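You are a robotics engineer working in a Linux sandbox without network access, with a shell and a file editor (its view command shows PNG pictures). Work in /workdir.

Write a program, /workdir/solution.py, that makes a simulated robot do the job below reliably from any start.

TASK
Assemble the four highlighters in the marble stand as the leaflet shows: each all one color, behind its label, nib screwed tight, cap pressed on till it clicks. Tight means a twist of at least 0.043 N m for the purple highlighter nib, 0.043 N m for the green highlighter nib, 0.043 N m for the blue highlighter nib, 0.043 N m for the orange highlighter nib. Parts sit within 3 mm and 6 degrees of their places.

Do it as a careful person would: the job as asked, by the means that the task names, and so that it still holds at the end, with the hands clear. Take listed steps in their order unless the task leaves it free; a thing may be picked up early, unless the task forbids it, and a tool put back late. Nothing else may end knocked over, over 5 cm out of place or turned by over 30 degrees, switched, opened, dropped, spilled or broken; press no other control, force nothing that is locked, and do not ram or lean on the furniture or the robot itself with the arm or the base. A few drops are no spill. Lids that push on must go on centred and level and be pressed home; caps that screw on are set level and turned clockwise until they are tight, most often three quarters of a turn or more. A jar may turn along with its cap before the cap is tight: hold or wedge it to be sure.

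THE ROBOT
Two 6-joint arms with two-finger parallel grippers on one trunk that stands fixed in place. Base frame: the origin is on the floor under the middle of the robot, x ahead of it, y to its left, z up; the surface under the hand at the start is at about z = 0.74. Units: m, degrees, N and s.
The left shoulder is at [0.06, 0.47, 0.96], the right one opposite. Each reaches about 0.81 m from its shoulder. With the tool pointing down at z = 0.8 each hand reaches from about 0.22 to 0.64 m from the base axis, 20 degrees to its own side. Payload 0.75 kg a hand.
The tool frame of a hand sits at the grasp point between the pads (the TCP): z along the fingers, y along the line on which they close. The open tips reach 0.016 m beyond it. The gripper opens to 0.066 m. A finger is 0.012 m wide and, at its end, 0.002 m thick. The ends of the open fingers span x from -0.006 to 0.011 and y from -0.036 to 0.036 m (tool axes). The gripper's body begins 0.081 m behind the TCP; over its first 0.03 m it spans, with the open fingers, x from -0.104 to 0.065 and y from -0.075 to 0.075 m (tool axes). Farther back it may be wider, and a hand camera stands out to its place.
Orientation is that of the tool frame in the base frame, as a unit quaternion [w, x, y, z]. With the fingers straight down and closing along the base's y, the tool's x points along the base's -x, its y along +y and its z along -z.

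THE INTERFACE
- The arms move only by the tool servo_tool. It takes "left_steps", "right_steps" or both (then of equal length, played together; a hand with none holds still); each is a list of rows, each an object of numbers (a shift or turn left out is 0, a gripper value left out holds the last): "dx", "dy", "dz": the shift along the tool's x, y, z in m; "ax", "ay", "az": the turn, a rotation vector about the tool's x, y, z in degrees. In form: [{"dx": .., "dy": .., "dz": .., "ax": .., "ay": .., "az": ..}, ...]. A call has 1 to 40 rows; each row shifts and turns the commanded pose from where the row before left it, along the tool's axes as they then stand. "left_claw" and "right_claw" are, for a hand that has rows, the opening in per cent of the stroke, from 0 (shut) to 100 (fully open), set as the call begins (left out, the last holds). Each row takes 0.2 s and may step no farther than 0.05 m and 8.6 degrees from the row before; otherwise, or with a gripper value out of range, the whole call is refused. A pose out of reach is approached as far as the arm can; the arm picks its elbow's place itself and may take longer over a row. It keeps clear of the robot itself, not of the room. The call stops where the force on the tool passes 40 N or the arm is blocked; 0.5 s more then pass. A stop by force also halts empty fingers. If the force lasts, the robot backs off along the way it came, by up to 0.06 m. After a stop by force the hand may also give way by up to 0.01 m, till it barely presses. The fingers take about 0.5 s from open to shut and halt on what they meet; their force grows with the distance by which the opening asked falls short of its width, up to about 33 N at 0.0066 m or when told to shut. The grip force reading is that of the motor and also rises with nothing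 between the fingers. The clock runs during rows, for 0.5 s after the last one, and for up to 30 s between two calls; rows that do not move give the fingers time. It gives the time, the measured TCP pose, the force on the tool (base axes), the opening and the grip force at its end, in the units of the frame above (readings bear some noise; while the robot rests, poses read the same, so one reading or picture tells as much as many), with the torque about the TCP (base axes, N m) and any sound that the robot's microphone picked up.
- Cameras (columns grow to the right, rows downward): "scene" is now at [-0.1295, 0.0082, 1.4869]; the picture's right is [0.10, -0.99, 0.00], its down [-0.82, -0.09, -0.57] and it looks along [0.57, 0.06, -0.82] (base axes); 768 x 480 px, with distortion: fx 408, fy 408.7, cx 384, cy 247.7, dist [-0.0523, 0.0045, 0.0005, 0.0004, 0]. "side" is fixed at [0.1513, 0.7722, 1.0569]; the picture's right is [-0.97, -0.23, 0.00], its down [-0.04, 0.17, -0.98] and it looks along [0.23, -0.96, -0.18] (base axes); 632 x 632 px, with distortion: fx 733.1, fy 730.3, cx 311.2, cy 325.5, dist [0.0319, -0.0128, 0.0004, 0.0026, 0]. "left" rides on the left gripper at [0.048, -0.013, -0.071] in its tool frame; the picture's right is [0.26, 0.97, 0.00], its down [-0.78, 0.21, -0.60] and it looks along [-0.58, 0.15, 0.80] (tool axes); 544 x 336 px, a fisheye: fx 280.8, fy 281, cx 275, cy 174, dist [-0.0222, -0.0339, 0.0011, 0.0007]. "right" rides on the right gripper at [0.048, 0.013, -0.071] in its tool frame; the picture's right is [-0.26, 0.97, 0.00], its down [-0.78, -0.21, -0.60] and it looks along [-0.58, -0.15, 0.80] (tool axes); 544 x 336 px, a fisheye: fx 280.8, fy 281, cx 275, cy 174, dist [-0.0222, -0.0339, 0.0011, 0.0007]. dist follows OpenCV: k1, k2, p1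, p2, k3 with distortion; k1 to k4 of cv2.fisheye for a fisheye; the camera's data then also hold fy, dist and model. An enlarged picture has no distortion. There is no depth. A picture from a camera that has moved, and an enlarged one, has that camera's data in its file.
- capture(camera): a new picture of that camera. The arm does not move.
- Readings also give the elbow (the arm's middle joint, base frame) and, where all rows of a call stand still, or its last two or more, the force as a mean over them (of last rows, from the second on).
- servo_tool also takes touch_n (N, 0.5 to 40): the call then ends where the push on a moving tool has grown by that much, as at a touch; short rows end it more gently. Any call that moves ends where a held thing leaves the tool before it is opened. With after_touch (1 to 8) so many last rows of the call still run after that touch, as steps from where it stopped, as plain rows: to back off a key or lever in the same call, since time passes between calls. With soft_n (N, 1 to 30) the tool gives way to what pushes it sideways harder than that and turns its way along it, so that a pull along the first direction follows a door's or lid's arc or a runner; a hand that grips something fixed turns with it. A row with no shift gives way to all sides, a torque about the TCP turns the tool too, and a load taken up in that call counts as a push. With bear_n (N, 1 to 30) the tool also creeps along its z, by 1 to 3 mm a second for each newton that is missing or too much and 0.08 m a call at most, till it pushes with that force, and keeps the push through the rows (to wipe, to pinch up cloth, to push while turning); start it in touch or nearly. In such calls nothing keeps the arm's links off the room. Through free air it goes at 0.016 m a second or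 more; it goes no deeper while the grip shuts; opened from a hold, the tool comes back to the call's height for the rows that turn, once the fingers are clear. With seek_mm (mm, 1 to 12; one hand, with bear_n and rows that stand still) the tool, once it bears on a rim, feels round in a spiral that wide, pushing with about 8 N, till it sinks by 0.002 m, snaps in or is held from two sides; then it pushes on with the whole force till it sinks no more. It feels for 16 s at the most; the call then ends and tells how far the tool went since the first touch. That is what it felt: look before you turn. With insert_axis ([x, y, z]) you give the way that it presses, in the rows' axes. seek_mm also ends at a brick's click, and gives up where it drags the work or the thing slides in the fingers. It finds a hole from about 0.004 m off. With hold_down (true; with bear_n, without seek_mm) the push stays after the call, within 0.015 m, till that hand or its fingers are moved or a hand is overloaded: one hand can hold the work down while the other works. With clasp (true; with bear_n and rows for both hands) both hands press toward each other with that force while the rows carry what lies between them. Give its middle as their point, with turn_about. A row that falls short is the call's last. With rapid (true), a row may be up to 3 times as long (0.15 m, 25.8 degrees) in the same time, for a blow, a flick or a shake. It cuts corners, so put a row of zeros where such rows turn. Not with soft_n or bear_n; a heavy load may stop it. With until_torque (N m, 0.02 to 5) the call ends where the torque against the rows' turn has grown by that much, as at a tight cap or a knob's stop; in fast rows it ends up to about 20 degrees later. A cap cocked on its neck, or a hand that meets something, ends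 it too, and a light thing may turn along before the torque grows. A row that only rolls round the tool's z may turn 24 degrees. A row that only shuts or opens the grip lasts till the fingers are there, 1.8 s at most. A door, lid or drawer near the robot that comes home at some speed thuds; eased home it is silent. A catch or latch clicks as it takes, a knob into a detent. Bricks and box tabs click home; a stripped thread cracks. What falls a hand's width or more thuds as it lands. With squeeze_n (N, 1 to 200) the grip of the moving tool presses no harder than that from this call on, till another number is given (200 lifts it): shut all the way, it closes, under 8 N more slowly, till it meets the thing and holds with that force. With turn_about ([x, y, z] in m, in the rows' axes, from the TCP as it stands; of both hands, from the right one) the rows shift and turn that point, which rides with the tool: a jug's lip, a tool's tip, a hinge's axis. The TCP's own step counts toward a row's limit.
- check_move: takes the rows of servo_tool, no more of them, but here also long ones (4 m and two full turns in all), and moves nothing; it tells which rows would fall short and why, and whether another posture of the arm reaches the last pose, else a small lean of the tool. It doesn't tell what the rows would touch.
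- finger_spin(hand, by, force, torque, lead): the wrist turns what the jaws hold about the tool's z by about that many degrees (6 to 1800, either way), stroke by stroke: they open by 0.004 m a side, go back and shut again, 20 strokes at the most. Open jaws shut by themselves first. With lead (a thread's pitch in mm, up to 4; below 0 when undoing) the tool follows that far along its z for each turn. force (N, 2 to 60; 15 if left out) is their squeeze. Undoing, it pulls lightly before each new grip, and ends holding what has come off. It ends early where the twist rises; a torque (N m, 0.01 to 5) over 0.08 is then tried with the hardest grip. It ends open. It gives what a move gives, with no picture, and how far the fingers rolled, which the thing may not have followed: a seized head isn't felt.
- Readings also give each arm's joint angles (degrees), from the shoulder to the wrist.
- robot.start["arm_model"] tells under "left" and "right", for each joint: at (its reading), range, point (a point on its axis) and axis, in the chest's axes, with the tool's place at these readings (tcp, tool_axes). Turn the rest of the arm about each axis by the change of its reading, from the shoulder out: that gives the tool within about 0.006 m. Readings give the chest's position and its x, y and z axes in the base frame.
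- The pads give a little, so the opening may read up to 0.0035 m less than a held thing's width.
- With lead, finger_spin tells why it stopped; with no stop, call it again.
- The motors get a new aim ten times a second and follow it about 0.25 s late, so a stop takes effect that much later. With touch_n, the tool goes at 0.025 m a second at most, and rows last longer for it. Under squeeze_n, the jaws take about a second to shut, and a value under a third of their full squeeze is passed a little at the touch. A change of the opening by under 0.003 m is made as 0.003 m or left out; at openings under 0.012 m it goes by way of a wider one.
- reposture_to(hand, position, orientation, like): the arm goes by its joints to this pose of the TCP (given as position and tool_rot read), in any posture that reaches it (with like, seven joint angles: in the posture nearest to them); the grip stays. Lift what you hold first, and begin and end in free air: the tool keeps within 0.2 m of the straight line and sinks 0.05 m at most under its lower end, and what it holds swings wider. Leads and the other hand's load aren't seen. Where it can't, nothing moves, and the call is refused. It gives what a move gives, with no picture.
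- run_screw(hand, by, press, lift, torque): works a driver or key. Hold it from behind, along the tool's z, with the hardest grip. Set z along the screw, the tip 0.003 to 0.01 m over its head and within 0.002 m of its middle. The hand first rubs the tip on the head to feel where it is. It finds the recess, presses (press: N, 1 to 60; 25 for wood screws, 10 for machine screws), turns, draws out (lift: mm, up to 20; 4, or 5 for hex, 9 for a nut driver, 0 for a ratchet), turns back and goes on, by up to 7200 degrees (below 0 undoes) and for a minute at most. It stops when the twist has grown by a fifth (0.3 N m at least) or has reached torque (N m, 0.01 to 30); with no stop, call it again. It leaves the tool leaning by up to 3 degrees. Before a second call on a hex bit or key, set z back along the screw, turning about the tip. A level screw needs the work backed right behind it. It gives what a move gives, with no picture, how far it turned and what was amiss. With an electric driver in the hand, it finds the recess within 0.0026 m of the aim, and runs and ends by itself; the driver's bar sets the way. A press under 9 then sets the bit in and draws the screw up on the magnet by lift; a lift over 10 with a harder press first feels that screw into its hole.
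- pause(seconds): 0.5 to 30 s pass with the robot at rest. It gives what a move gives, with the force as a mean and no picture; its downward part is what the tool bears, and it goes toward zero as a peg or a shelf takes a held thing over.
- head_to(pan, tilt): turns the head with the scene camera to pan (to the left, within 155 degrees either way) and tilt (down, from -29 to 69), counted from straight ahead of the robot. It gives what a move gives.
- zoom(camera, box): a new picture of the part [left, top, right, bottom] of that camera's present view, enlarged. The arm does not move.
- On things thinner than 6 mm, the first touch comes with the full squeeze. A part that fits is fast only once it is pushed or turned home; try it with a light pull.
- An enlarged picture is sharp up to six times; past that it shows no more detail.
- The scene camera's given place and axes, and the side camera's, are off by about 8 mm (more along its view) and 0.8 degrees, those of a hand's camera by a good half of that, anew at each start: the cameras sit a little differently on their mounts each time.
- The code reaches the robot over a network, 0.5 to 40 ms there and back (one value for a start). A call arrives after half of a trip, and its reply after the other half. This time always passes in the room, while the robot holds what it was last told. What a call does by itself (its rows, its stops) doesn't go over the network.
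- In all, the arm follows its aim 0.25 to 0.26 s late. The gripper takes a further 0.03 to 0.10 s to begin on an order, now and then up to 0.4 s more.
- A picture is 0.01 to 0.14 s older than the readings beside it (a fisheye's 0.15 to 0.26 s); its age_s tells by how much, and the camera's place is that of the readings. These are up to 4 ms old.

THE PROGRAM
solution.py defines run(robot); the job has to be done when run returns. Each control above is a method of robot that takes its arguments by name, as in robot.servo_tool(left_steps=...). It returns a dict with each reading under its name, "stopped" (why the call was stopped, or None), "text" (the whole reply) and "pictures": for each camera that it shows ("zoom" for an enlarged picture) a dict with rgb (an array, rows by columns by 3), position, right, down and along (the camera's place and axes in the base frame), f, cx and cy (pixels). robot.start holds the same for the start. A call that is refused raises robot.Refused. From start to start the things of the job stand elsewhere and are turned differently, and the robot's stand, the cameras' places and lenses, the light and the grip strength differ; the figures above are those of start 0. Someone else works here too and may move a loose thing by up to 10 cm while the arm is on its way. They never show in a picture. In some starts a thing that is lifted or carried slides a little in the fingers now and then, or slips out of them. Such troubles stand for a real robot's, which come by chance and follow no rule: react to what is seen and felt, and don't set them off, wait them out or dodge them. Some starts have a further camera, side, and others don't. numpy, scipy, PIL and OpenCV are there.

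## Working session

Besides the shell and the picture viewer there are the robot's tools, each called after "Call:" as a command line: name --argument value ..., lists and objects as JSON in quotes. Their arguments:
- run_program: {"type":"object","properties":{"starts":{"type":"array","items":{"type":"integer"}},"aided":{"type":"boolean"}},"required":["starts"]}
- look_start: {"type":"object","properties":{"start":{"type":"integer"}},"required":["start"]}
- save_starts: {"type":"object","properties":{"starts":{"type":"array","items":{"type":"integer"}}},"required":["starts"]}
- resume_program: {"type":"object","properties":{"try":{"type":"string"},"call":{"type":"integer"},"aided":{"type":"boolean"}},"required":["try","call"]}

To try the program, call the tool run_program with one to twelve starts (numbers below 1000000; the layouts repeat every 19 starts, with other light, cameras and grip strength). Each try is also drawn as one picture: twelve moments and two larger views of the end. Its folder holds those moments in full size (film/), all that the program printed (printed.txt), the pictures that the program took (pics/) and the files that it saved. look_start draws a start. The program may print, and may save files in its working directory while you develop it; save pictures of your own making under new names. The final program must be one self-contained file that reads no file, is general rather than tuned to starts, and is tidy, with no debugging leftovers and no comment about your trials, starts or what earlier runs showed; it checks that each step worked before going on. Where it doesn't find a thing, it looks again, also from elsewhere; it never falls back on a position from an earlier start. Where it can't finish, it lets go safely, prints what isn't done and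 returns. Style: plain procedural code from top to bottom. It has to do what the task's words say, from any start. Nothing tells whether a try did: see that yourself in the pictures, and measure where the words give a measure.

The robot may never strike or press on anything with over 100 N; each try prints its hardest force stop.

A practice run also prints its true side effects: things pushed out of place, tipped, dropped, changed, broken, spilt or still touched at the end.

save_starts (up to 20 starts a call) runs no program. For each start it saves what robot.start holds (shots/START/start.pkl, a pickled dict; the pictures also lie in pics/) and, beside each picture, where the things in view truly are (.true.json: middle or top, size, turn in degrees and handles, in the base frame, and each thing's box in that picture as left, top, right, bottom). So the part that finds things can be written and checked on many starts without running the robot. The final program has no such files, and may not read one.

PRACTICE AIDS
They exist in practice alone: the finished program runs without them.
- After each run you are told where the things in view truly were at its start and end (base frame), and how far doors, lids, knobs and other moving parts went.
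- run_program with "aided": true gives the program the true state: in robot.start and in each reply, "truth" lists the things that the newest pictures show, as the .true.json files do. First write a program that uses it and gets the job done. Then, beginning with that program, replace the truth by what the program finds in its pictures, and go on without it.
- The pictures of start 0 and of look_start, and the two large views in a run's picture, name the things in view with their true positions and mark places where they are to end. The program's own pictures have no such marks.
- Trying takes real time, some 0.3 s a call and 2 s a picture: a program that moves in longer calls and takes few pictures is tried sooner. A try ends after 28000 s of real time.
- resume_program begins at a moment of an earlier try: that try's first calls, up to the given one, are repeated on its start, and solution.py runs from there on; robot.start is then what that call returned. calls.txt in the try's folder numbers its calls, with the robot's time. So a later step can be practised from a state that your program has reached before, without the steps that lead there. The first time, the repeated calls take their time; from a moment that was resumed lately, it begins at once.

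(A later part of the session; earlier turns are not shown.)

```bash
cd /workdir && cat src/50_parts.py src/60_plan.py
```

```text
# ---------------------------------------------------------------- shapes, and fitting them to pictures

# Convex pieces from the lower end up: paint (None for the part's colour), half length of the flat
# sides, and the profile as (half width, height), all in mm.
SHAPES = {
    "barrel": [(None, 6.9, [(9.7, 0), (10.8, 0.6), (11, 1.3), (11, 76.7), (10.6, 77.6), (9.7, 78)]), (None, 0, [(6.6, 78), (6.6, 85.5), (6.2, 86)])],
    "cartridge": [("white", 0, [(3.3, 0), (4.5, 1.7), (4.5, 5.8)]), (None, 0, [(4.5, 5.8), (4.5, 68.2)]), ("white", 0, [(4.5, 68.2), (4.5, 72.3), (3.3, 74)])],
    "nib": [("black", 0, [(9.1, 0), (9.1, 18)]), (None, 0, [(9.1, 18), (9.1, 23.8), (4.2, 33)]), (None, 0, [(2.45, 33), (2.45, 37.8), (0.9, 41.5)])],
    "cap": [(None, 0, [(11.35, 0), (11.35, 46.6), (6, 47.8)])],
}
KINDS = tuple(SHAPES)
LENGTH = {kind: pieces[-1][2][-1][1] * MM for kind, pieces in SHAPES.items()}
RADIUS = {kind: max(r for piece in pieces for r, _ in piece[2]) * MM for kind, pieces in SHAPES.items()}
PAINTS = (*HUES, "black", "white")
FINGER = np.array([(16.5, -2.5, 8, 1.8), (0, -9.5, 10, 8.5), (-20, -18, 13, 17), (-35, -24, 17, 21), (-50, -29, 25, 22), (-72, -24, 19, 23)]) * MM


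def piece_points(flat, profile, count=64):
    angles = (np.arange(count) + 0.5) * 2 * np.pi / count
    around = np.c_[np.cos(angles), np.sin(angles)]
    return np.vstack([np.c_[flat * np.sign(around) + (r - flat) * around, np.full(count, z)] for r, z in profile]) * MM


MESHES = {kind: [piece_points(flat, profile) for _, flat, profile in pieces] for kind, pieces in SHAPES.items()}


def box_points(low, high):
    return np.array([[x, y, z] for x in (low[0], high[0]) for y in (low[1], high[1]) for z in (low[2], high[2])])


def part_box(kind, pose, grow=0.0):
    r = RADIUS[kind] + grow
    return apply(pose, box_points([-r, -r, -grow], [r, r, LENGTH[kind] + grow]))


def middle(kind, pose):
    return pose[..., :3, 3] + pose[..., :3, 2] * LENGTH[kind] / 2


def pieces_of(view, part, pose):
    """A part's pieces as (paint, points), the farthest from the camera first."""
    eye = apply(inv(pose), view.pose[:3, 3])[2]
    pieces = [(paint or part.colour, mesh) for (paint, _, _), mesh in zip(SHAPES[part.kind], MESHES[part.kind])]
    return sorted(pieces, key=lambda piece: -max(piece[1][0, 2] - eye, eye - piece[1][-1, 2]))


def fill(image, pixels, value, corner=(0, 0)):
    hull = cv2.convexHull(np.clip(pixels - corner, -8000, 8000).astype(np.float32))
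    cv2.fillConvexPoly(image, np.round(hull * 8).astype(np.int32), value, shift=3)


def finger_mask(view):
    """The pixels where the camera's own fingers may hide something, or the thing that they hold."""
    if "fingers" not in view.maps:
        mask = view.maps["fingers"] = np.zeros(view.rgb.shape[:2], np.uint8)
        for side in (-1, 1) if view.camera in HANDS else ():
            face = view.opening / 2
            rings = [box_points([x0 - MM, side * (face + 0.5 * MM + max(-0.1 * z, 0)), z], [x1 + MM, side * (face + thick + 2 * MM), z + MM])
                     for z, x0, x1, thick in FINGER[:5]]
            for a, b in zip(rings, rings[1:]):
                fill(mask, project(view, apply(view.tool, np.vstack([a, b]))), 1 if side * SIDE[view.camera] > 0 else 2)
    return view.maps["fingers"]


def reversed_pose(kind, pose):
    return pose @ shift(0, 0, LENGTH[kind]) @ turn("y", 180)


def is_upright(pose):
    return pose[2, 2] > 0.7


def level_frame(pose):
    return turn("z", heading(pose[:3, 2]))


def resting_spread(pose):
    """How far, in mm and degrees along and about the axes of its level frame, a resting part may be from a guess."""
    return (4, 4, 0.7, 0.5, 0.5, 12) if is_upright(pose) else (4, 4, 0.7, 0.1, 1, 10)


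def others_than(*parts):
    return [part for part in S.parts.values() if part.pose is not None and part not in parts]


def in_sight(view, points):
    """Whether neither the stand nor another fixed thing hides these points."""
    rays = points[:, None] + unit(view.pose[:3, 3] - points)[:, None] * np.linspace(0, 0.08, 21)[:, None]
    return distance_in(S.fixtures, rays).min(1) > 0


def outline(view, part, pose, others):
    """Points on the part's visible edges in a picture: for each paint, the points and the outward normals."""
    drawing = np.zeros(view.rgb.shape[:2], np.uint8)
    near = lambda thing: -np.linalg.norm((middle(thing[0].kind, thing[1]) - view.pose[:3, 3]) * [1, 1, 0.3])
    own = []
    for thing, at in sorted([(other, other.pose) for other in others if not (other.placed and other.kind == "cartridge")] + [(part, pose)], key=near):
        if apply(inv(view.pose), middle(thing.kind, at))[2] > 0.03:
            for paint, mesh in pieces_of(view, thing, at):
                pixels = project(view, apply(at, mesh))
                mark = PAINTS.index(paint) + (11 if thing is part else 1)
                fill(drawing, pixels, mark)
                if thing is part:
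                    own.append((paint, mark, mesh, pixels))
    edges = []
    for paint, mark, mesh, pixels in own:
        loop = cv2.convexHull(pixels.astype(np.float32), returnPoints=False)[:, 0]
        loop = np.r_[loop, loop[0]]
        run = np.r_[0, np.cumsum(np.linalg.norm(np.diff(pixels[loop], axis=0), axis=1))]
        at = np.linspace(0, run[-1], int(np.clip(run[-1] / 6, 24, 140)), endpoint=False)
        points = np.stack([np.interp(at, run, mesh[loop, i]) for i in range(3)], 1)
        normals = unit(np.diff(pixels[loop], axis=0)[np.searchsorted(run, at, "right") - 1])[:, ::-1] * [1, -1]
        spots = project(view, apply(pose, points))
        inside, outside = (np.clip(np.round(spots + step * normals).astype(int), 0, np.array(drawing.shape[::-1]) - 1) for step in (-2, 3))
        beside = drawing[outside[:, 1], outside[:, 0]] % 10
        seen = in_picture(view, spots) & (drawing[inside[:, 1], inside[:, 0]] == mark) & (beside != mark % 10) & in_sight(view, apply(pose, points))
        if part.kind == "cartridge" and is_upright(pose):
            seen &= apply(pose, points)[:, 2] > TABLE_Z + LOW_THING  # the rack hides the rest
        on_colour = beside == PAINTS.index(part.colour) + 1  # there the colour's end is the clearer edge
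        edges += [(paint, points[seen & ~on_colour], normals[seen & ~on_colour]), (part.colour, points[seen & on_colour], -normals[seen & on_colour])]
    return edges


def fit_part(views, part, pose, frame, spread, others=(), held=False):
    """Moves a pose, as far as `spread` allows along and about the axes of `frame`, till the part's edges fit the pictures.

    Gives the pose and the share of the visible edges that were found where they belong."""
    pivot = shift(middle(part.kind, pose)) @ frame
    spread = np.r_[np.array(spread[:3]) * MM, np.radians(spread[3:])]
    moved = lambda x: pivot @ twist(x[:6] * spread) @ inv(pivot) @ pose
    masks = [(finger_mask(view) > held).astype(np.float32) for view in views]
    scales = [view.f * MM / np.linalg.norm(pivot[:3, 3] - view.pose[:3, 3]) for view in views]
    x, share = np.zeros(7), 0.0  # the seventh is how much wider than it is the colour shows
    for reach in (4, 3, 2, 1.2, 0.6, 0.4):
        sights = []
        for view, mask, scale in zip(views, masks, scales):
            for paint, points, normals in outline(view, part, moved(x), others):
                if len(points):
                    pixels = project(view, apply(moved(x), points))
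                    found, good = find_edges(view, paint, pixels, normals, max(round(reach * scale), 2))
                    clear = sample(mask, pixels) + sample(mask, found + 2 * normals) * good == 0
                    sights.append((view, points[clear], found[clear], normals[clear], good[clear], max(0.12 * scale, 0.4), paint in HUES))
        if sum(sight[4].sum() for sight in sights) < 20:
            return moved(x), 0.0
        misses = lambda x: np.concatenate([((project(view, apply(moved(x), points)) - found) * normals).sum(1)[good] / noise + 2 * x[6] * coloured
                                           for view, points, found, normals, good, noise, coloured in sights])
        for _ in range(4):
            miss = misses(x)
            slopes = np.array([misses(x + step) - miss for step in 1e-4 * np.eye(7)]).T / 1e-4
            weights = 0.05 / (1 + (miss / (3 * reach)) ** 2) / max(reach, 1) ** 2
            x = x - np.linalg.solve(slopes.T * weights @ slopes + np.eye(7), slopes.T @ (weights * miss) + x)
        coloured = np.concatenate([np.full(sight[4].sum(), sight[6]) for sight in sights])
        share = (abs(misses(x)[coloured]) < 3.5).sum() / max(sum(len(sight[4]) for sight in sights if sight[6]), 30)
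    return moved(x), share


def measure(view, part, pose, frame, spread, strays, others, held=False):
    """Fits a part to one picture; if that goes badly, also from the poses to which it may have strayed."""
    best = fit_part([view], part, pose, frame, spread, others, held)
    for stray in strays:
        if best[1] < 0.6:
            fitted, share = fit_part([view], part, stray, frame, spread, others, held)
            best = (fitted, share) if share > best[1] + 0.08 else best
    return best


# ---------------------------------------------------------------- free room, and choosing grips

VOXEL = 3 * MM
ROOM_LOW = np.array([0.12, -0.51, TABLE_Z])
ROOM_SHAPE = np.array([210, 370, 72])
ROOMY = 60 * MM
PAD = np.array([1, 0, 9]) * MM
GRIP_HEIGHT = {"barrel": 62 * MM, "cartridge": 54 * MM, "nib": 15 * MM, "cap": 30 * MM}
TILTS = np.arange(-135, 136, 7.5)
AZIMUTHS = np.arange(0, 360, 7.5)
LYING = turn("y", 90)


def gap_for(kind):
    """The jaws' opening on the way to a part."""
    return 2 * RADIUS[kind] + 13 * MM


def gripper_balls(hand, width):
    """The gripper as balls (x, y, z, radius) in the tool's frame."""
    balls = [(0, y, -86, 17) for y in range(-62, 63, 15)] + [(-2, 0, -115, 30), (0, 0, -150, 38), (0, 0, -190, 38)]
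    balls += [(-80, -8, -108, 24), (-80, 8, -108, 24), (-50, 0, -112, 15), (54, -14 * SIDE[hand], -80, 13), (32, -14 * SIDE[hand], -82, 8)]
    balls = [np.array(ball) * MM for ball in balls]
    for z in np.array([16.5, 9, 0, -10, -21, -33, -46, -58, -70]) * MM:
        x0, x1, thick = (np.interp(-z, -FINGER[:, 0], FINGER[:, i]) for i in (1, 2, 3))
        for x in np.linspace(x0, x1, int((x1 - x0) / 0.016) + 2):
            balls += [(x, side * (width / 2 + y), z, 0) for side in (-1, 1) for y in (0, thick)]
    return np.array(balls)


def carve(room, pose, half, corner=0.0):
    """Enters a box with rounded upright edges, centred on the pose, into the grid of distances."""
    ends = (apply(pose, box_points(-half, half)) - ROOM_LOW) / VOXEL
    low = np.clip(ends.min(0) - ROOMY / VOXEL, 0, ROOM_SHAPE).astype(int)
    high = np.clip(ends.max(0) + ROOMY / VOXEL, 0, ROOM_SHAPE).astype(int)
    window = tuple(slice(a, b) for a, b in zip(low, high))
    beyond = abs(apply(inv(pose), np.moveaxis(np.mgrid[window], 0, -1) * VOXEL + ROOM_LOW)) - half
    across = np.linalg.norm(np.maximum(beyond[..., :2] + corner, 0), axis=-1) - corner
    room[window] = np.minimum(room[window], np.hypot(np.maximum(across, 0), np.maximum(beyond[..., 2], 0)))


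def carve_part(room, part):
    r, length = RADIUS[part.kind], LENGTH[part.kind]
    carve(room, part.pose @ shift(0, 0, length / 2), np.array([r, r, length / 2]), r - SHAPES[part.kind][0][1] * MM)


def free_room(without=()):
    """For each grid point, the distance to the nearest thing."""
    room = S.fixtures.copy()
    for part in others_than(*without):
        carve_part(room, part)
    return room


def distance_in(room, points):
    cells = np.clip(np.round((points - ROOM_LOW) / VOXEL).astype(np.int32), 0, ROOM_SHAPE - 1)
    return room[cells[..., 0], cells[..., 1], cells[..., 2]]


def in_the_open(room, point, eyes):
    """For each place of a camera, whether nothing stands between it and the point."""
    return distance_in(room, point + unit(eyes - point)[..., None, :] * np.linspace(0.02, 0.14, 25)[:, None]).min(-1) > 6 * MM


def clearance(room, hand, tools, width):
    """How far the gripper stays from things; the fingertips may come down to the table."""
    balls = gripper_balls(hand, width)
    points = apply(tools, balls[:, :3])
    over_table = points[..., 2] - TABLE_Z + np.where(balls[:, 2] > -5 * MM, 9 * MM, 0)
    return (np.minimum(distance_in(room, points), over_table) - balls[:, 3]).min(-1)


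def grip(kind, azimuth, tilt, level=1.0):
    """The tool's pose in the frame of the part that it grips, at a share of the usual height."""
    return shift(0, 0, GRIP_HEIGHT[kind] * level) @ pointing(azimuth, tilt) @ shift(-PAD)


def ease_of(room, hand, tools, width):
    """For each pose of the tool, how easy it is to come down to: about 1 at best, below 0 if it can't be done."""
    spare = np.minimum(slack(hand, tools), slack(hand, raised(tools, 0.07)) + 2)
    ease, fits = np.full(len(tools), -9.0), spare > 0
    tools, spare = tools[fits], spare[fits]
    gaps = np.minimum(*(clearance(room, hand, raised(tools, up), width) for up in (0, 0.02)))
    joints = inverse(hand, tools)
    ease[fits] = (np.tanh(np.minimum(spare / 9, gaps / (9 * MM))) + 0.1 * np.tanh(spare / 25) + 0.1 * np.tanh(gaps / 0.02)
                  - 0.2 * (abs(joints[:, 3]) / 120) ** 2 - 0.1 * (joints[:, 5] / 160) ** 2 - 0.1 * tools[:, 2, 0] ** 4)
    return ease


def merits(room, hand, kind, poses, least_tilt=-180, level=1.0):
    """The ease of the grip for each pose of a part, tilt and azimuth."""
    poses = np.asarray(poses)
    grips = grip(kind, *np.meshgrid(AZIMUTHS, TILTS), level)
    sensible = np.einsum("pi,tai->pta", poses[:, 2, :3], grips[..., :3, 2]) < -0.25
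    askew = abs(np.einsum("pi,tai->pta", poses[:, 2, :3], grips[..., :3, 1]))  # how much lower one finger is than the other
    sensible &= askew < (0.27 if len(poses) == 1 else 0.06)
    sensible &= (TILTS >= least_tilt)[:, None] & (AZIMUTHS % (90 if kind == "barrel" else 7.5 if len(poses) == 1 else 15) == 0)
    p, t, a = np.nonzero(sensible)
    merit = np.full(sensible.shape, -9.0)
    merit[p, t, a] = ease_of(room, hand, poses[p] @ grips[t, a], gap_for(kind)) * (1 - 1.5 * askew[p, t, a])
    return merit


def resting_places(room, part, away_from):
    """Poses on bare table, far from other things, in which a part can be put down to be gripped anew."""
    spots = S.bare[np.linalg.norm(S.bare[:, None, :2] - np.array(list(SHOULDER.values()))[:, :2], axis=2).min(1) < 0.62]
    space = np.minimum(*(distance_in(room, spots + up * UP) for up in (0.01, 0.04))) - 0.05 * abs(spots[:, 1])
    if away_from:
        space[np.linalg.norm(spots - middle(away_from.kind, away_from.pose), axis=1) < 0.15] = -1
    kind, poses = part.kind, []
    may_lie = kind != "barrel" or not is_upright(part.pose)
    for _ in range(26):
        best = np.argmax(space)
        if space[best] > 22 * MM:
            spot = shift(spots[best])
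            if kind != "cartridge":
                poses += [spot @ turn("z", yaw) for yaw in (range(0, 90, 15) if kind == "barrel" else [0])]
            if may_lie and distance_in(room, spots[best] + 0.01 * UP) > LENGTH[kind] / 2 + 15 * MM:
                poses += [spot @ shift(0, 0, RADIUS[kind]) @ turn("z", yaw) @ LYING @ shift(0, 0, -LENGTH[kind] / 2) for yaw in range(0, 360, 20)]
        space[np.linalg.norm(spots - spots[best], axis=1) < 0.035] = -1
    return poses


def plan(part, away_from=None, ignored=(), level=1.0):
    """The next leg of a part's way home, or out of another part's way: the hand, its tilt, the azimuth
    to take the part at, the pose and azimuth to leave it at, and the ease of it all, which must be over 0."""
    room, kind, goal = free_room(without=[part, *ignored]), part.kind, home_of(part)
    near_goal = free_room(without=[part, *ignored, *stack_of(part.colour)])
    take = np.array([merits(room, hand, kind, [part.pose], level=level)[0] for hand in HANDS])
    fit = np.array([merits(near_goal, hand, kind, [goal], 14)[0] for hand in HANDS])
    if kind == "nib":
        fit = np.min([np.roll(fit, i, axis=2) + 0.04 * i for i in range(5)], 0)
    take = np.where(take > 0, take * 0.75 ** part.failed, take)
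    worth = fit.max(2)
    direct = np.minimum(take.max(2), worth) + 0.1 * (take.max(2) + worth) - 9 * bool(away_from)
    h, t = np.unravel_index(direct.argmax(), direct.shape)
    pose, put = goal, fit[h, t] - 9 * bool(away_from)
    rests = resting_places(room, part, away_from) if direct.max() < 0.8 else []
    if rests:
        there = np.array([merits(room, hand, kind, rests, level=level) for hand in HANDS]).swapaxes(0, 1)
        toll = np.array([0.25 if is_upright(rest) else 0.3 for rest in rests])[:, None, None] + 0.2 * (kind == "cartridge")
        for _ in range(2):
            onward = np.minimum(there.max(3), worth).max((1, 2))
            via = np.minimum(there.max(3), onward[:, None, None]) - toll
            worth = np.maximum(worth, via.max(0))
        relayed = np.minimum(via, take.max(2) - toll) + 0.1 * (take.max(2) + via)
        if relayed.max() > direct.max():
            r, h, t = np.unravel_index(relayed.argmax(), relayed.shape)
            pose, put = rests[r], there[r, h, t]
    return SimpleNamespace(part=part, hand=HANDS[h], tilt=TILTS[t], level=level, take=AZIMUTHS[take[h, t].argmax()], pose=pose,
                           put=AZIMUTHS[put.argmax()], final=pose is goal, ease=min(take[h, t].max(), put.max()))


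def next_leg(part):
    """The part's next leg or, where it is hemmed in, one that takes it or a loose neighbour to where there is room."""
    legs = [plan(part)]
    if legs[0].ease < 0.2 and not is_upright(part.pose):
        legs += [plan(part, away_from=part, level=level) for level in (0.65, 0.35)]
    if legs[0].ease < 0.45:
        loose = [other for other in others_than(part) if not other.placed]
        free = plan(part, ignored=loose)
        tools = np.array([part.pose @ grip(part.kind, free.take, free.tilt), free.pose @ grip(part.kind, free.put, free.tilt)][:1 + free.final])
        balls = gripper_balls(free.hand, gap_for(part.kind))
        for other in loose if free.ease > legs[0].ease + 0.2 else ():
            room = np.full(ROOM_SHAPE, ROOMY, np.float32)
            carve_part(room, other)
            if (distance_in(room, apply(tools, balls[:, :3])) - balls[:, 3]).min() < 6 * MM:
                legs.append(plan(other, away_from=part))
    leg = max(legs, key=lambda choice: choice.ease)
    if leg.ease <= 0:
        raise Trouble(f"no grip on {part} has room")
    return leg
```

```bash
cd /workdir && cat src/65_survey.py src/70_act.py
```

```text
# ---------------------------------------------------------------- surveying the table

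LOW_THING, TALL_THING, RACK_FLOOR = 0.028, 0.14, 0.005
CELLS = np.moveaxis(np.mgrid[:ROOM_SHAPE[0], :ROOM_SHAPE[1], :1], 0, -1)[:, :, 0] * VOXEL + ROOM_LOW
# Where a part shows its colour: rings (radius, height) along it, and the rings at both ends of the colour.
PROBES = {"barrel": ([(12.5, z) for z in (6, 22, 39, 56, 72)], [(12.5, 0), (12.5, 78), (6.6, 86)]),
          "cartridge": ([(4.5, z) for z in (30, 40, 50, 59)], [(2, 24), (2, 66)]),
          "nib": ([(9.1, 21), (7.5, 27), (4, 33)], [(9.1, 18), (9.1, 24), (1, 41)]),
          "cap": ([(11.4, z) for z in (5, 17, 30, 43)], [(11.4, 0), (11.4, 47)])}


def work_area(y0, y1, height):
    return box_points([0.23, S.stand[1, 3] + y0, TABLE_Z], [0.65, S.stand[1, 3] + y1, TABLE_Z + height])


def park(hands=HANDS):
    for hand in hands:
        if np.linalg.norm(missing(hand, park_pose(hand), PAD)) > 0.03:
            travel(hand, park_pose(hand), **claw(hand, STROKE))


def survey_views(lean):
    """Two pictures from the head and two from each hand, from above. The first camera that sees its labels measures the stand."""
    followed = attempt(follow_stand, "scene")
    views = [look("scene", work_area(y0, y1, 0.07), 0) for y0, y1 in ((-0.42, 0.04), (-0.04, 0.42))]
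    for hand in HANDS:
        for y in np.array([0.30, 0.14]) * SIDE[hand]:
            poses = shift(0.40 + lean, S.stand[1, 3] + y, 1.03) @ pointing(-80 * SIDE[hand], np.arange(0, 40, 4))
            swing_to({hand: poses[np.argmax(slack(hand, poses) > 8)]})
            views.append(look(hand, work_area(y + 0.04 * SIDE[hand], y - 0.26 * SIDE[hand], 0), 0))
            followed = followed or attempt(follow_stand, hand)
        swing_to({hand: park_pose(hand)})
    return views


def shown(view, image, points):
    """The image's values where the points show, and whether they are in sight there."""
    pixels = project(view, points)
    column, row = np.moveaxis(np.clip(np.round(pixels), 0, np.array(image.shape[::-1]) - 1).astype(int), -1, 0)
    return image[row, column], in_picture(view, pixels) & (finger_mask(view)[row, column] == 0)


def other_colours(view, colour):
    """For each pixel, whether a part of another colour stands in the way there."""
    if ("not", colour) not in view.maps:
        view.maps["not", colour] = np.max([likeness(view, other) for other in HUES if other != colour], 0) > 0.6
    return view.maps["not", colour]


def colour_share(views, colour, points):
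    values, seen = np.array([shown(view, likeness(view, colour), points) for view in views]).swapaxes(0, 1)
    seen *= ~np.array([shown(view, other_colours(view, colour), points)[0] for view in views])
    return (values * seen).sum(0) / np.maximum(seen.sum(0), 2)


def resemblance(views, kind, colour, poses):
    """For each pose, up to 1, how far the pictures show the colour inside the part's outline and not around it."""
    rings, ends = (np.array(table) * MM for table in PROBES[kind])
    foot, axis = poses[:, None, :3, 3], poses[:, None, :3, 2]
    spine, radii = foot + axis * rings[:, 1:], rings[:, :1]
    total, weight = 0.0, 0.5
    for view in views:
        ray = unit(spine.mean(1, keepdims=True) - view.pose[:3, 3])
        across = unit(np.cross(axis, ray))
        along = np.cross(ray, across)
        stretch, end_on = (axis * along).sum(-1), abs((axis * ray).sum(-1))
        tips = []
        for side in (-1, 1):
            reach = side * stretch * ends[:, 1] + end_on * ends[:, 0]
            radius, height = ends[reach.argmax(1)].T[..., None, None]
            tips.append((foot + axis * height, side * along, end_on[..., None] * radius))
        inner = np.hstack([spine + share * radii * across for share in (-0.5, 0.5)] + [at + way * (r - 3 * MM) for at, way, r in tips] * 2)
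        outer = np.hstack([spine + side * (radii + 4 * MM) * across for side in (-1, 1)] + [at + way * (r + 4 * MM) for at, way, r in tips] * 2)
        (inside, seen), (outside, _) = (shown(view, likeness(view, colour), points) for points in (inner, outer))
        score = inside.mean(1) - outside.mean(1)
        if kind == "nib":
            collar = shown(view, np.maximum(likeness(view, "black"), likeness(view, colour)), foot + axis * [[4 * MM], [11 * MM]])[0]
            score *= 0.6 + 0.4 * collar.mean(1)
        seen &= ~shown(view, other_colours(view, colour), inner)[0]
        counts = (seen.mean(1) > 0.8) * (2.0 if view.camera == "scene" else 1.0)
        total, weight = total + counts * score, weight + counts
    return total / weight


def footprint(points, grow):
    mask = np.zeros(CELLS.shape[:2], np.uint8)
    fill(mask, (points[:, 1::-1] - ROOM_LOW[1::-1]) / VOXEL, 1)
    return distance_transform_edt(mask == 0) * VOXEL <= grow


def stand_box():
    return apply(S.stand, box_points(-STAND_SIZE * [0.5, 0.5, 1], STAND_SIZE * [0.5, 0.5, 0]))


def lies_on_stand(kind, pose):
    return min(pose[2, 3], middle(kind, pose)[2]) > TABLE_Z + STAND_SIZE[2] - 5 * MM


def bare_table(views):
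    """The grid cells where some picture shows the colour that the table has on both sides of the stand."""
    ahead, aside = np.moveaxis(abs(CELLS - S.stand[:3, 3] + [0.07, 0, 0])[..., :2], -1, 0)
    around = (ahead < 0.11) & (aside > 0.12) & (aside < 0.27)
    bare = np.zeros_like(around)
    for view in views:
        light = np.log(cv2.GaussianBlur(view.rgb, (0, 0), 1.2) + 6)
        (red, seen), (green, _), (blue, _) = (shown(view, light[..., i], CELLS) for i in range(3))
        tints, seen = np.dstack([red - green, blue - green]), seen & (green > 3.2)
        known = seen & (around if view.camera == "scene" else bare)
        if known.sum() > 300:
            samples = tints[known][::known.sum() // 300]
            table = samples[(np.linalg.norm(samples[:, None] - samples, axis=2) < 0.05).sum(1).argmax()]
            bare |= binary_opening(seen & (np.linalg.norm(tints - table, axis=2) < 0.45 * np.linalg.norm(table)), np.ones((3, 3)))
    patches, _ = label(bare & ~footprint(stand_box(), 0))
    return np.isin(patches, np.unique(patches[around & (patches > 0)]))


def map_fixtures(bare):
    """Takes whatever hides the table, other than the parts, for an obstacle: low if it is small, else tall."""
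    hidden = footprint(CELLS[bare], 0) & ~binary_dilation(bare) & ~footprint(stand_box(), 6 * MM)
    for part in others_than():
        if part_box(part.kind, part.pose)[:, 2].min() < TABLE_Z + 3 * MM:
            hidden &= ~footprint(part_box(part.kind, part.pose), 6 * MM)
    patches, _ = label(binary_dilation(binary_opening(hidden, np.ones((3, 3)))))
    small = np.bincount(patches.ravel())[patches] * VOXEL ** 2 < 0.011
    small &= ~np.isin(patches, patches[~footprint(stand_box(), 0.24)]) | (CELLS[..., 0] < S.stand[0, 3] - 0.12)
    heights = np.where(patches > 0, np.where(small, LOW_THING, TALL_THING), 0)
    behind = CELLS[..., 0] - np.maximum.accumulate(np.where(patches == 0, CELLS[..., 0], 0), axis=0)
    heights = np.where(CELLS[..., 0] > S.stand[0, 3] + 0.03, np.minimum(heights, 2 * behind), heights)  # leaflets lean back
    base = CELLS[..., 0] < 0.192  # the robot's own base, higher under its shoulders, and the room that it keeps round them
    heights[base] = np.where(abs(CELLS[base][:, 1]) > 0.37, 0.16, 0.10)
    stand = footprint(stand_box(), 0)
    heights[stand] = STAND_SIZE[2]
    for part in others_than():
        if not part.placed and lies_on_stand(part.kind, part.pose):  # round it, the fingertips may come down to the marble
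            heights[stand & footprint(middle(part.kind, part.pose)[None], 0.04)] -= 12 * MM
    across = np.dstack([np.minimum(distance_transform_edt(heights <= z) * VOXEL, ROOMY).astype(np.float32) for z in np.arange(ROOM_SHAPE[2]) * VOXEL])
    S.fixtures = across.copy()
    for up in range(1, int(ROOMY / VOXEL)):
        S.fixtures[..., up:] = np.minimum(S.fixtures[..., up:], np.hypot(across[..., :-up], up * VOXEL))
    S.heights = heights  # DEV
    S.bare = CELLS[::3, ::3][(distance_transform_edt(binary_fill_holes(bare)) * VOXEL > 0.05)[::3, ::3] & bare[::3, ::3]]


def guesses_for(views, kind, colour, spots):
    """Poses, standing and lying, that put the part where the pictures show its colour."""
    centre = np.mean(PROBES[kind][0], axis=0)[1] * MM
    standing = spots + UP * (RACK_FLOOR if kind == "cartridge" else 0)
    lying = spots + UP * RADIUS[kind]
    standing, lying = (points[colour_share(views, colour, points + UP * up) > 0.5] for points, up in ((standing, centre), (lying, 0)))
    yaws = np.arange(0, 180 if kind == "cap" else 360, 6 if kind == "cartridge" else 10)
    return np.concatenate([shift(standing), (shift(lying)[:, None] @ turn("z", yaws) @ LYING @ shift(0, 0, -centre)).reshape(-1, 4, 4)])


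def overlaps(kind, poses, other):
    local = apply(inv(other.pose), middle(kind, poses))
    beyond = local[..., 2] - np.clip(local[..., 2], 0, LENGTH[other.kind])
    return np.hypot(np.linalg.norm(local[..., :2], axis=-1), beyond) < RADIUS[other.kind] + RADIUS[kind] / 2


def finds_of(views, part, spots):
    """The likeliest poses of a part, measured in all pictures, each with a mark from 0 to 2."""
    kind, finds = part.kind, []
    poses = guesses_for(views, kind, part.colour, spots)
    for other in others_than(part):
        poses = poses[~overlaps(kind, poses, other)]
    scores = resemblance(views, kind, part.colour, poses) if len(poses) else np.zeros(1)
    while scores.max() > 0.25 and len(finds) < 8 and not any(mark > 1.45 for mark, _ in finds):
        pose = poses[scores.argmax()]
        twins = [pose]
        if kind == "barrel":
            twins = [pose @ turn("z", yaw) for yaw in (0, 30, 60)] if is_upright(pose) else [pose, reversed_pose(kind, pose)]
        if kind == "cartridge" and is_upright(pose) and part.attempts:
            twins.append(raised(pose, -RACK_FLOOR))
        for twin in twins:
            fitted, share = fit_part(views, part, twin, level_frame(twin), resting_spread(twin), others_than(part))
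            finds.append((scores.max() + share, fitted))
        alike = (np.linalg.norm(middle(kind, poses) - middle(kind, pose), axis=1) < 0.012) & (poses[:, 2, 2].round() == pose[2, 2].round())
        scores[alike | (scores < max(finds, key=lambda find: find[0])[0] - 0.85)] = 0
    return finds


def find_parts(views, bare):
    covered, stand = distance_transform_edt(~bare) * VOXEL, footprint(stand_box(), 0)
    on_table = CELLS[footprint(CELLS[bare], 0) & (covered < 0.024) & ~stand & (abs(CELLS[..., 1] - S.stand[1, 3]) < 0.44)]
    sockets = np.any([footprint(socket_pose(colour)[None, :3, 3], 0.014) for colour in HUES], 0)
    on_stand = CELLS[stand & ~sockets] + STAND_SIZE[2] * UP
    finds = []
    for part in S.parts.values():
        spots = np.vstack([on_table, on_stand]) if part.attempts else on_table  # one that slipped may have stayed on the stand
        for mark, pose in finds_of(views, part, spots) if part.pose is None else ():
            racked = part.kind == "cartridge" and is_upright(pose) and covered[footprint(pose[None, :3, 3], 0)].max() > 7 * MM
            finds.append((mark + 0.25 * racked - 0.25 * lies_on_stand(part.kind, pose), part, pose))
            if part.attempts: log("  candidate", part, round(mark, 2), middle(part.kind, pose).round(3), is_upright(pose))
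    for mark, part, pose in sorted(finds, key=lambda find: -find[0]):
        least = 1.0 if part.attempts % 2 else 0.7  # a faint find may be something else of that colour
        if mark > least and part.pose is None and not any(overlaps(part.kind, pose, other) for other in others_than()):
            part.pose = pose
            part.mark = mark  # DEV
    for part in others_than():
        if not part.placed:
            part.pose, _ = fit_part(views, part, part.pose, level_frame(part.pose), resting_spread(part.pose), others_than(part))
            log("found", part, round(part.mark, 2), round(_, 2), middle(part.kind, part.pose).round(4), is_upright(part.pose))
            part.either_way = part.kind == "cap" and not is_upright(part.pose)


def survey(lean):
    """Finds every loose part, and the free room."""
    park()
    views = survey_views(lean)
    for part in S.parts.values():
        if not part.placed:
            part.pose = None
    S.fixtures = np.full(ROOM_SHAPE, ROOMY, np.float32)
    carve(S.fixtures, raised(S.stand, -STAND_SIZE[2] / 2), STAND_SIZE / 2)
    bare = bare_table(views)
    find_parts(views, bare)
    map_fixtures(bare)


# ---------------------------------------------------------------- taking, carrying and putting down

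def load_balls(hand):
    balls = gripper_balls(hand, opening(hand))
    if S.held[hand]:
        part, seat = S.held[hand]
        axis = apply(seat, [[0, 0, z] for z in np.linspace(0.005, LENGTH[part.kind] - 0.005, 5)])
        balls = np.vstack([balls, np.c_[axis, np.full(5, RADIUS[part.kind])]])
    return balls


def travel(hand, goal, floor=0.112, **options):
    """Goes straight up, over everything on the table, and straight down to the goal."""
    balls = load_balls(hand)
    tops = [part_box(part.kind, part.pose)[:, 2].max() for part in S.parts.values() if part.pose is not None]
    floor = max([top + 0.022 for top in tops] + [TABLE_Z + floor])

    def above_all(pose):
        points = apply(pose, balls[:, :3])
        lift = max(floor - (points[:, 2] - balls[:, 3]).min(), 0)
        while lift < 0.25 and (distance_in(S.fixtures, points + lift * UP) - balls[:, 3]).min() < 12 * MM:
            lift += 0.01
        return raised(pose, lift)

    start, over_goal = tool(hand), above_all(raised(goal, 0.015))
    across = np.array([above_all(pose) for pose in forward(hand, joint_line(hand, above_all(start), over_goal))])
    down = straight_line(hand, over_goal, goal, 0.022)
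    joints = np.vstack([straight_line(hand, start, above_all(start), 0.025), inverse(hand, across), down])
    poses = commands_for(hand, np.clip(joints, JOINT_LOW - 2 + S.offset[hand], JOINT_HIGH + 2 + S.offset[hand]), trust=0)
    send({hand: poses + poses[-1:] * 2}, **options)


def check_part(hand, part):
    """Measures a resting part from close by."""
    view = look(hand, part_box(part.kind, part.pose, 9 * MM))
    spread = (3, 3, 1, 1, 1, 10) if is_upright(part.pose) else (3, 3, 1, 0.1, 1, 10)
    strays = [shift(turn("z", yaw)[:3, 0] * far * MM) @ part.pose for far in (5, 10) for yaw in range(0, 360, 60)]
    may_roll = part.kind == "barrel" and not is_upright(part.pose)
    if may_roll:
        strays.insert(0, raised(part.pose, TABLE_Z + 14 * MM - part.pose[2, 3]) @ turn("z", 45))
    if part.kind == "cartridge" and is_upright(part.pose):
        strays += [part.pose @ turn("z", yaw) @ turn("y", 6) @ turn("z", -yaw) for yaw in range(0, 360, 45)]
    pose, share = measure(view, part, part.pose, level_frame(part.pose), spread, strays, others_than(part))
    log("check", part.kind, part.colour, round(share, 2), ((pose - part.pose)[:3, 3] / MM).round(1), angle_between(pose[:3, 2], part.pose[:3, 2]).round(1))
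    if share < 0.5:
        raise Trouble(f"{part} is not where it was")
    part.pose = shift(pose[:3, 3]) @ level_frame(pose) @ LYING if may_roll else pose
    return view


def find_open_end(cap):
    """Looks at one end of a lying cap from close by: the bore is darkest under its upper rim, where the domed lid is brightest."""
    room, centre, choices = free_room(without=[cap]), middle("cap", cap.pose), []
    for hand in HANDS:
        for pose in outlooks(hand, centre):
            eye = (pose @ S.seat[hand])[:3, 3] - centre
            end = centre + cap.pose[:3, 2] * np.sign(eye @ cap.pose[:3, 2]) * LENGTH["cap"] / 2
            if in_the_open(room, end, centre + eye):
                choices.append(((abs(eye @ cap.pose[:3, 2]) - LENGTH["cap"] / 2) / (eye @ eye), hand, pose))
    if not choices:
        raise Trouble(f"no camera can see the ends of {cap}")
    _, hand, pose = max(choices, key=lambda choice: choice[0])
    park([OTHER[hand]])
    travel(hand, pose, **claw(hand, STROKE))
    view = check_part(hand, cap)
    if apply(inv(cap.pose), view.pose[:3, 3])[2] > 0:
        cap.pose = reversed_pose("cap", cap.pose)
    end, patch = shift(cap.pose[:3, 3]) @ level_frame(cap.pose), np.mgrid[0:1, -4:5, 2:7].reshape(3, -1).T * MM
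    upper, lower = (sample(cv2.GaussianBlur(view.rgb.max(2), (0, 0), 1.5), project(view, apply(end, side * patch))) for side in (1, -1))
    log("open end?", cap, round(np.percentile(upper, 20) / np.median(lower), 2))
    if np.percentile(upper, 20) > (0.97, 1.12, 0.85)[cap.attempts % 3] * np.median(lower):  # a retry decides a close call anew
        cap.pose = reversed_pose("cap", cap.pose)
    cap.either_way = False


def holds(hand, kind):
    return abs(opening(hand) - 2 * RADIUS[kind] + 1.2 * MM) < 3 * MM


def check_held(hand, also=()):
    """Measures how the held part sits in the fingers, where it may have slid or swung."""
    part, seat = S.held[hand]
    view = look(hand, np.vstack([part_box(part.kind, tool(hand) @ seat, 6 * MM), *also]))
    pose, frame = view.tool @ seat, shift(-view.tool[:3, 3]) @ view.tool
    strays = [raised(pose, -down * MM) for down in (5, 10, 15)] + [view.tool @ shift(x * MM, 0, 0) @ seat for x in (-5, 5)]
    strays += [view.tool @ shift(PAD) @ turn("y", swing) @ shift(-PAD) @ seat for swing in (-12, 12, -25, 25)]
    pose, share = measure(view, part, pose, frame, (2, 0.6, 2, 0.7, 5, 0.7), strays, others_than(part), held=True)
    log("held", part.kind, round(share, 2), (apply(inv(view.tool) @ pose, [0, 0, GRIP_HEIGHT[part.kind]]) / MM).round(1), "was", (apply(seat, [0, 0, GRIP_HEIGHT[part.kind]]) / MM).round(1), np.degrees(untwist(inv(view.tool) @ pose @ inv(seat))[3:]).round(1), "width", opening(hand))
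    if share < 0.4 or not holds(hand, part.kind):
        raise Trouble(f"{part} does not sit in the fingers as it should")
    S.held[hand] = part, inv(view.tool) @ pose
    return view


def take(leg):
    hand, part = leg.hand, leg.part
    alike = (abs(TILTS - leg.tilt) < 8)[:, None] & (abs(wrap(AZIMUTHS - leg.take)) < 16)
    part.failed = part.failed + np.array([alike & (hand == which) for which in HANDS])  # a second try favours another grip
    park([OTHER[hand]])
    hold = lambda: part.pose @ grip(part.kind, leg.take, leg.tilt, leg.level)
    over = part_box(part.kind, part.pose)[:, 2].max() - apply(hold(), PAD)[2] + 0.024
    travel(hand, raised(hold(), over), **claw(hand, gap_for(part.kind)))
    check_part(hand, part)
    miss = sink_to(hand, hold(), PAD, 1.2 * MM)
    log("  take miss", (miss / MM).round(1))
    if max(np.linalg.norm(miss[:2]), -miss[2]) > 5 * MM:
        raise Trouble(f"something keeps the fingers from {part}")
    set_jaws(hand, 0, squeeze_n=200)
    if part.kind == "barrel" and not is_upright(part.pose) and opening(hand) > 24 * MM:
        glide(hand, raised(part.pose, 3 * MM) @ turn("z", 18) @ inv(part.pose) @ tool(hand))
        raise Trouble(f"{part} lay on an edge and had to be tipped on to its side")
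    if not holds(hand, part.kind):
        raise Trouble(f"the fingers missed {part}")
    seat = shift(missing(hand, hold(), PAD) @ hold()[:3, :3] * [1, 0, 1]) @ inv(hold()) @ part.pose @ turn("z", leg.take)
    S.held[hand], part.origin, part.pose = (part, seat), (part.pose, leg.take, hold()), None
    glide(hand, raised(tool(hand), 0.035), 0.012)


def holding_at(hand, pose, azimuth):
    """The tool's pose that puts the held part at this pose."""
    return pose @ turn("z", azimuth) @ inv(S.held[hand][1])


def let_go(hand, pose):
    part, _ = S.held[hand]
    if not is_upright(pose):  # it comes to rest between the fingers first, so that it does not roll off
        send({hand: [S.command[hand]] * 4}, **claw(hand, 2 * RADIUS[part.kind] + 3 * MM))
    set_jaws(hand, gap_for(part.kind))
    S.held[hand], part.pose = None, pose


def rise(hand, part):
    """Lifts the open fingers straight up, off a part."""
    over = part_box(part.kind, part.pose)[:, 2].max() + 0.022 - apply(tool(hand), PAD)[2]
    glide(hand, raised(tool(hand), over), 0.012, still=2)


def put_down(hand, pose, azimuth):
    part, _ = S.held[hand]
    travel(hand, holding_at(hand, raised(pose, 0.022), azimuth))
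    check_held(hand)
    sink_to(hand, holding_at(hand, raised(pose, -0.7 * MM), azimuth), PAD, 2 * MM, tries=1)
    log("  put miss", (missing(hand, holding_at(hand, raised(pose, -0.7 * MM), azimuth), PAD) / MM).round(1))
    let_go(hand, pose)
    rise(hand, part)
    part.failed = 0
    check_part(hand, part)


def seek(hand):
    """Has the robot feel round for the opening under the held part."""
    call("servo_tool", **{hand + "_steps": [{"dz": 0}] * 3}, bear_n=3, seek_mm=4, insert_axis=(-read_pose(hand)[2, :3]).tolist())
    take_over(hand)


def lower(hand, pose, point, depth):
    """Goes down in short steps, to a depth below the pose or till something stops the hand; gives how deep it got."""
    sunk, stalls = missing(hand, pose, point)[2], 0
    while sunk < depth and stalls < 2:
        nudge(hand, raised(pose, -sunk - 3 * MM), point)
        before, sunk = sunk, missing(hand, pose, point)[2]
        stalls = stalls + 1 if sunk < before + 0.6 * MM else 0
        log("  feel", (missing(hand, pose, point) / MM).round(1), S.reading[hand + "_contact_force"])
    return sunk


def feel_in(hand, entry, point, depth):
    """Lowers the held part by this depth into its place, feeling round where it stops on the rim; gives how deep it got."""
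    sink_to(hand, raised(entry, 1.5 * MM), point, 0.7 * MM)
    log("  aim", (missing(hand, raised(entry, 1.5 * MM), point) / MM).round(1))
    if lower(hand, entry, point, depth) < depth:
        seek(hand)
        log("  sought", (missing(hand, entry, point) / MM).round(1))
    return missing(hand, entry, point)[2]


def put_back(hand):
    """Sets a held part down again where it was taken."""
    part, _ = S.held[hand]
    pose, azimuth, gripped_at = part.origin
    set_jaws(hand, 0)
    if opening(hand) > RADIUS[part.kind]:
        travel(hand, raised(gripped_at, 0.04))
        attempt(check_held, hand)
        goal = holding_at(hand, pose, azimuth)
        goal = goal if slack(hand, goal) > 0 else gripped_at
        if part.kind == "cartridge" and is_upright(pose):
            feel_in(hand, raised(goal, 0.024), S.held[hand][1][:3, 3], 7 * MM)
        sink_to(hand, goal, PAD, 2 * MM, tries=1)


def withdraw(hand):
    """Lets go and lifts the hand clear of everything."""
    S.held[hand] = None
    set_jaws(hand, max(min(opening(hand) + 12 * MM, STROKE), 30 * MM))
    if tool(hand)[2, 3] < TABLE_Z + 0.16:
        glide(hand, raised(tool(hand), TABLE_Z + 0.16 - tool(hand)[2, 3]), 0.015)
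```

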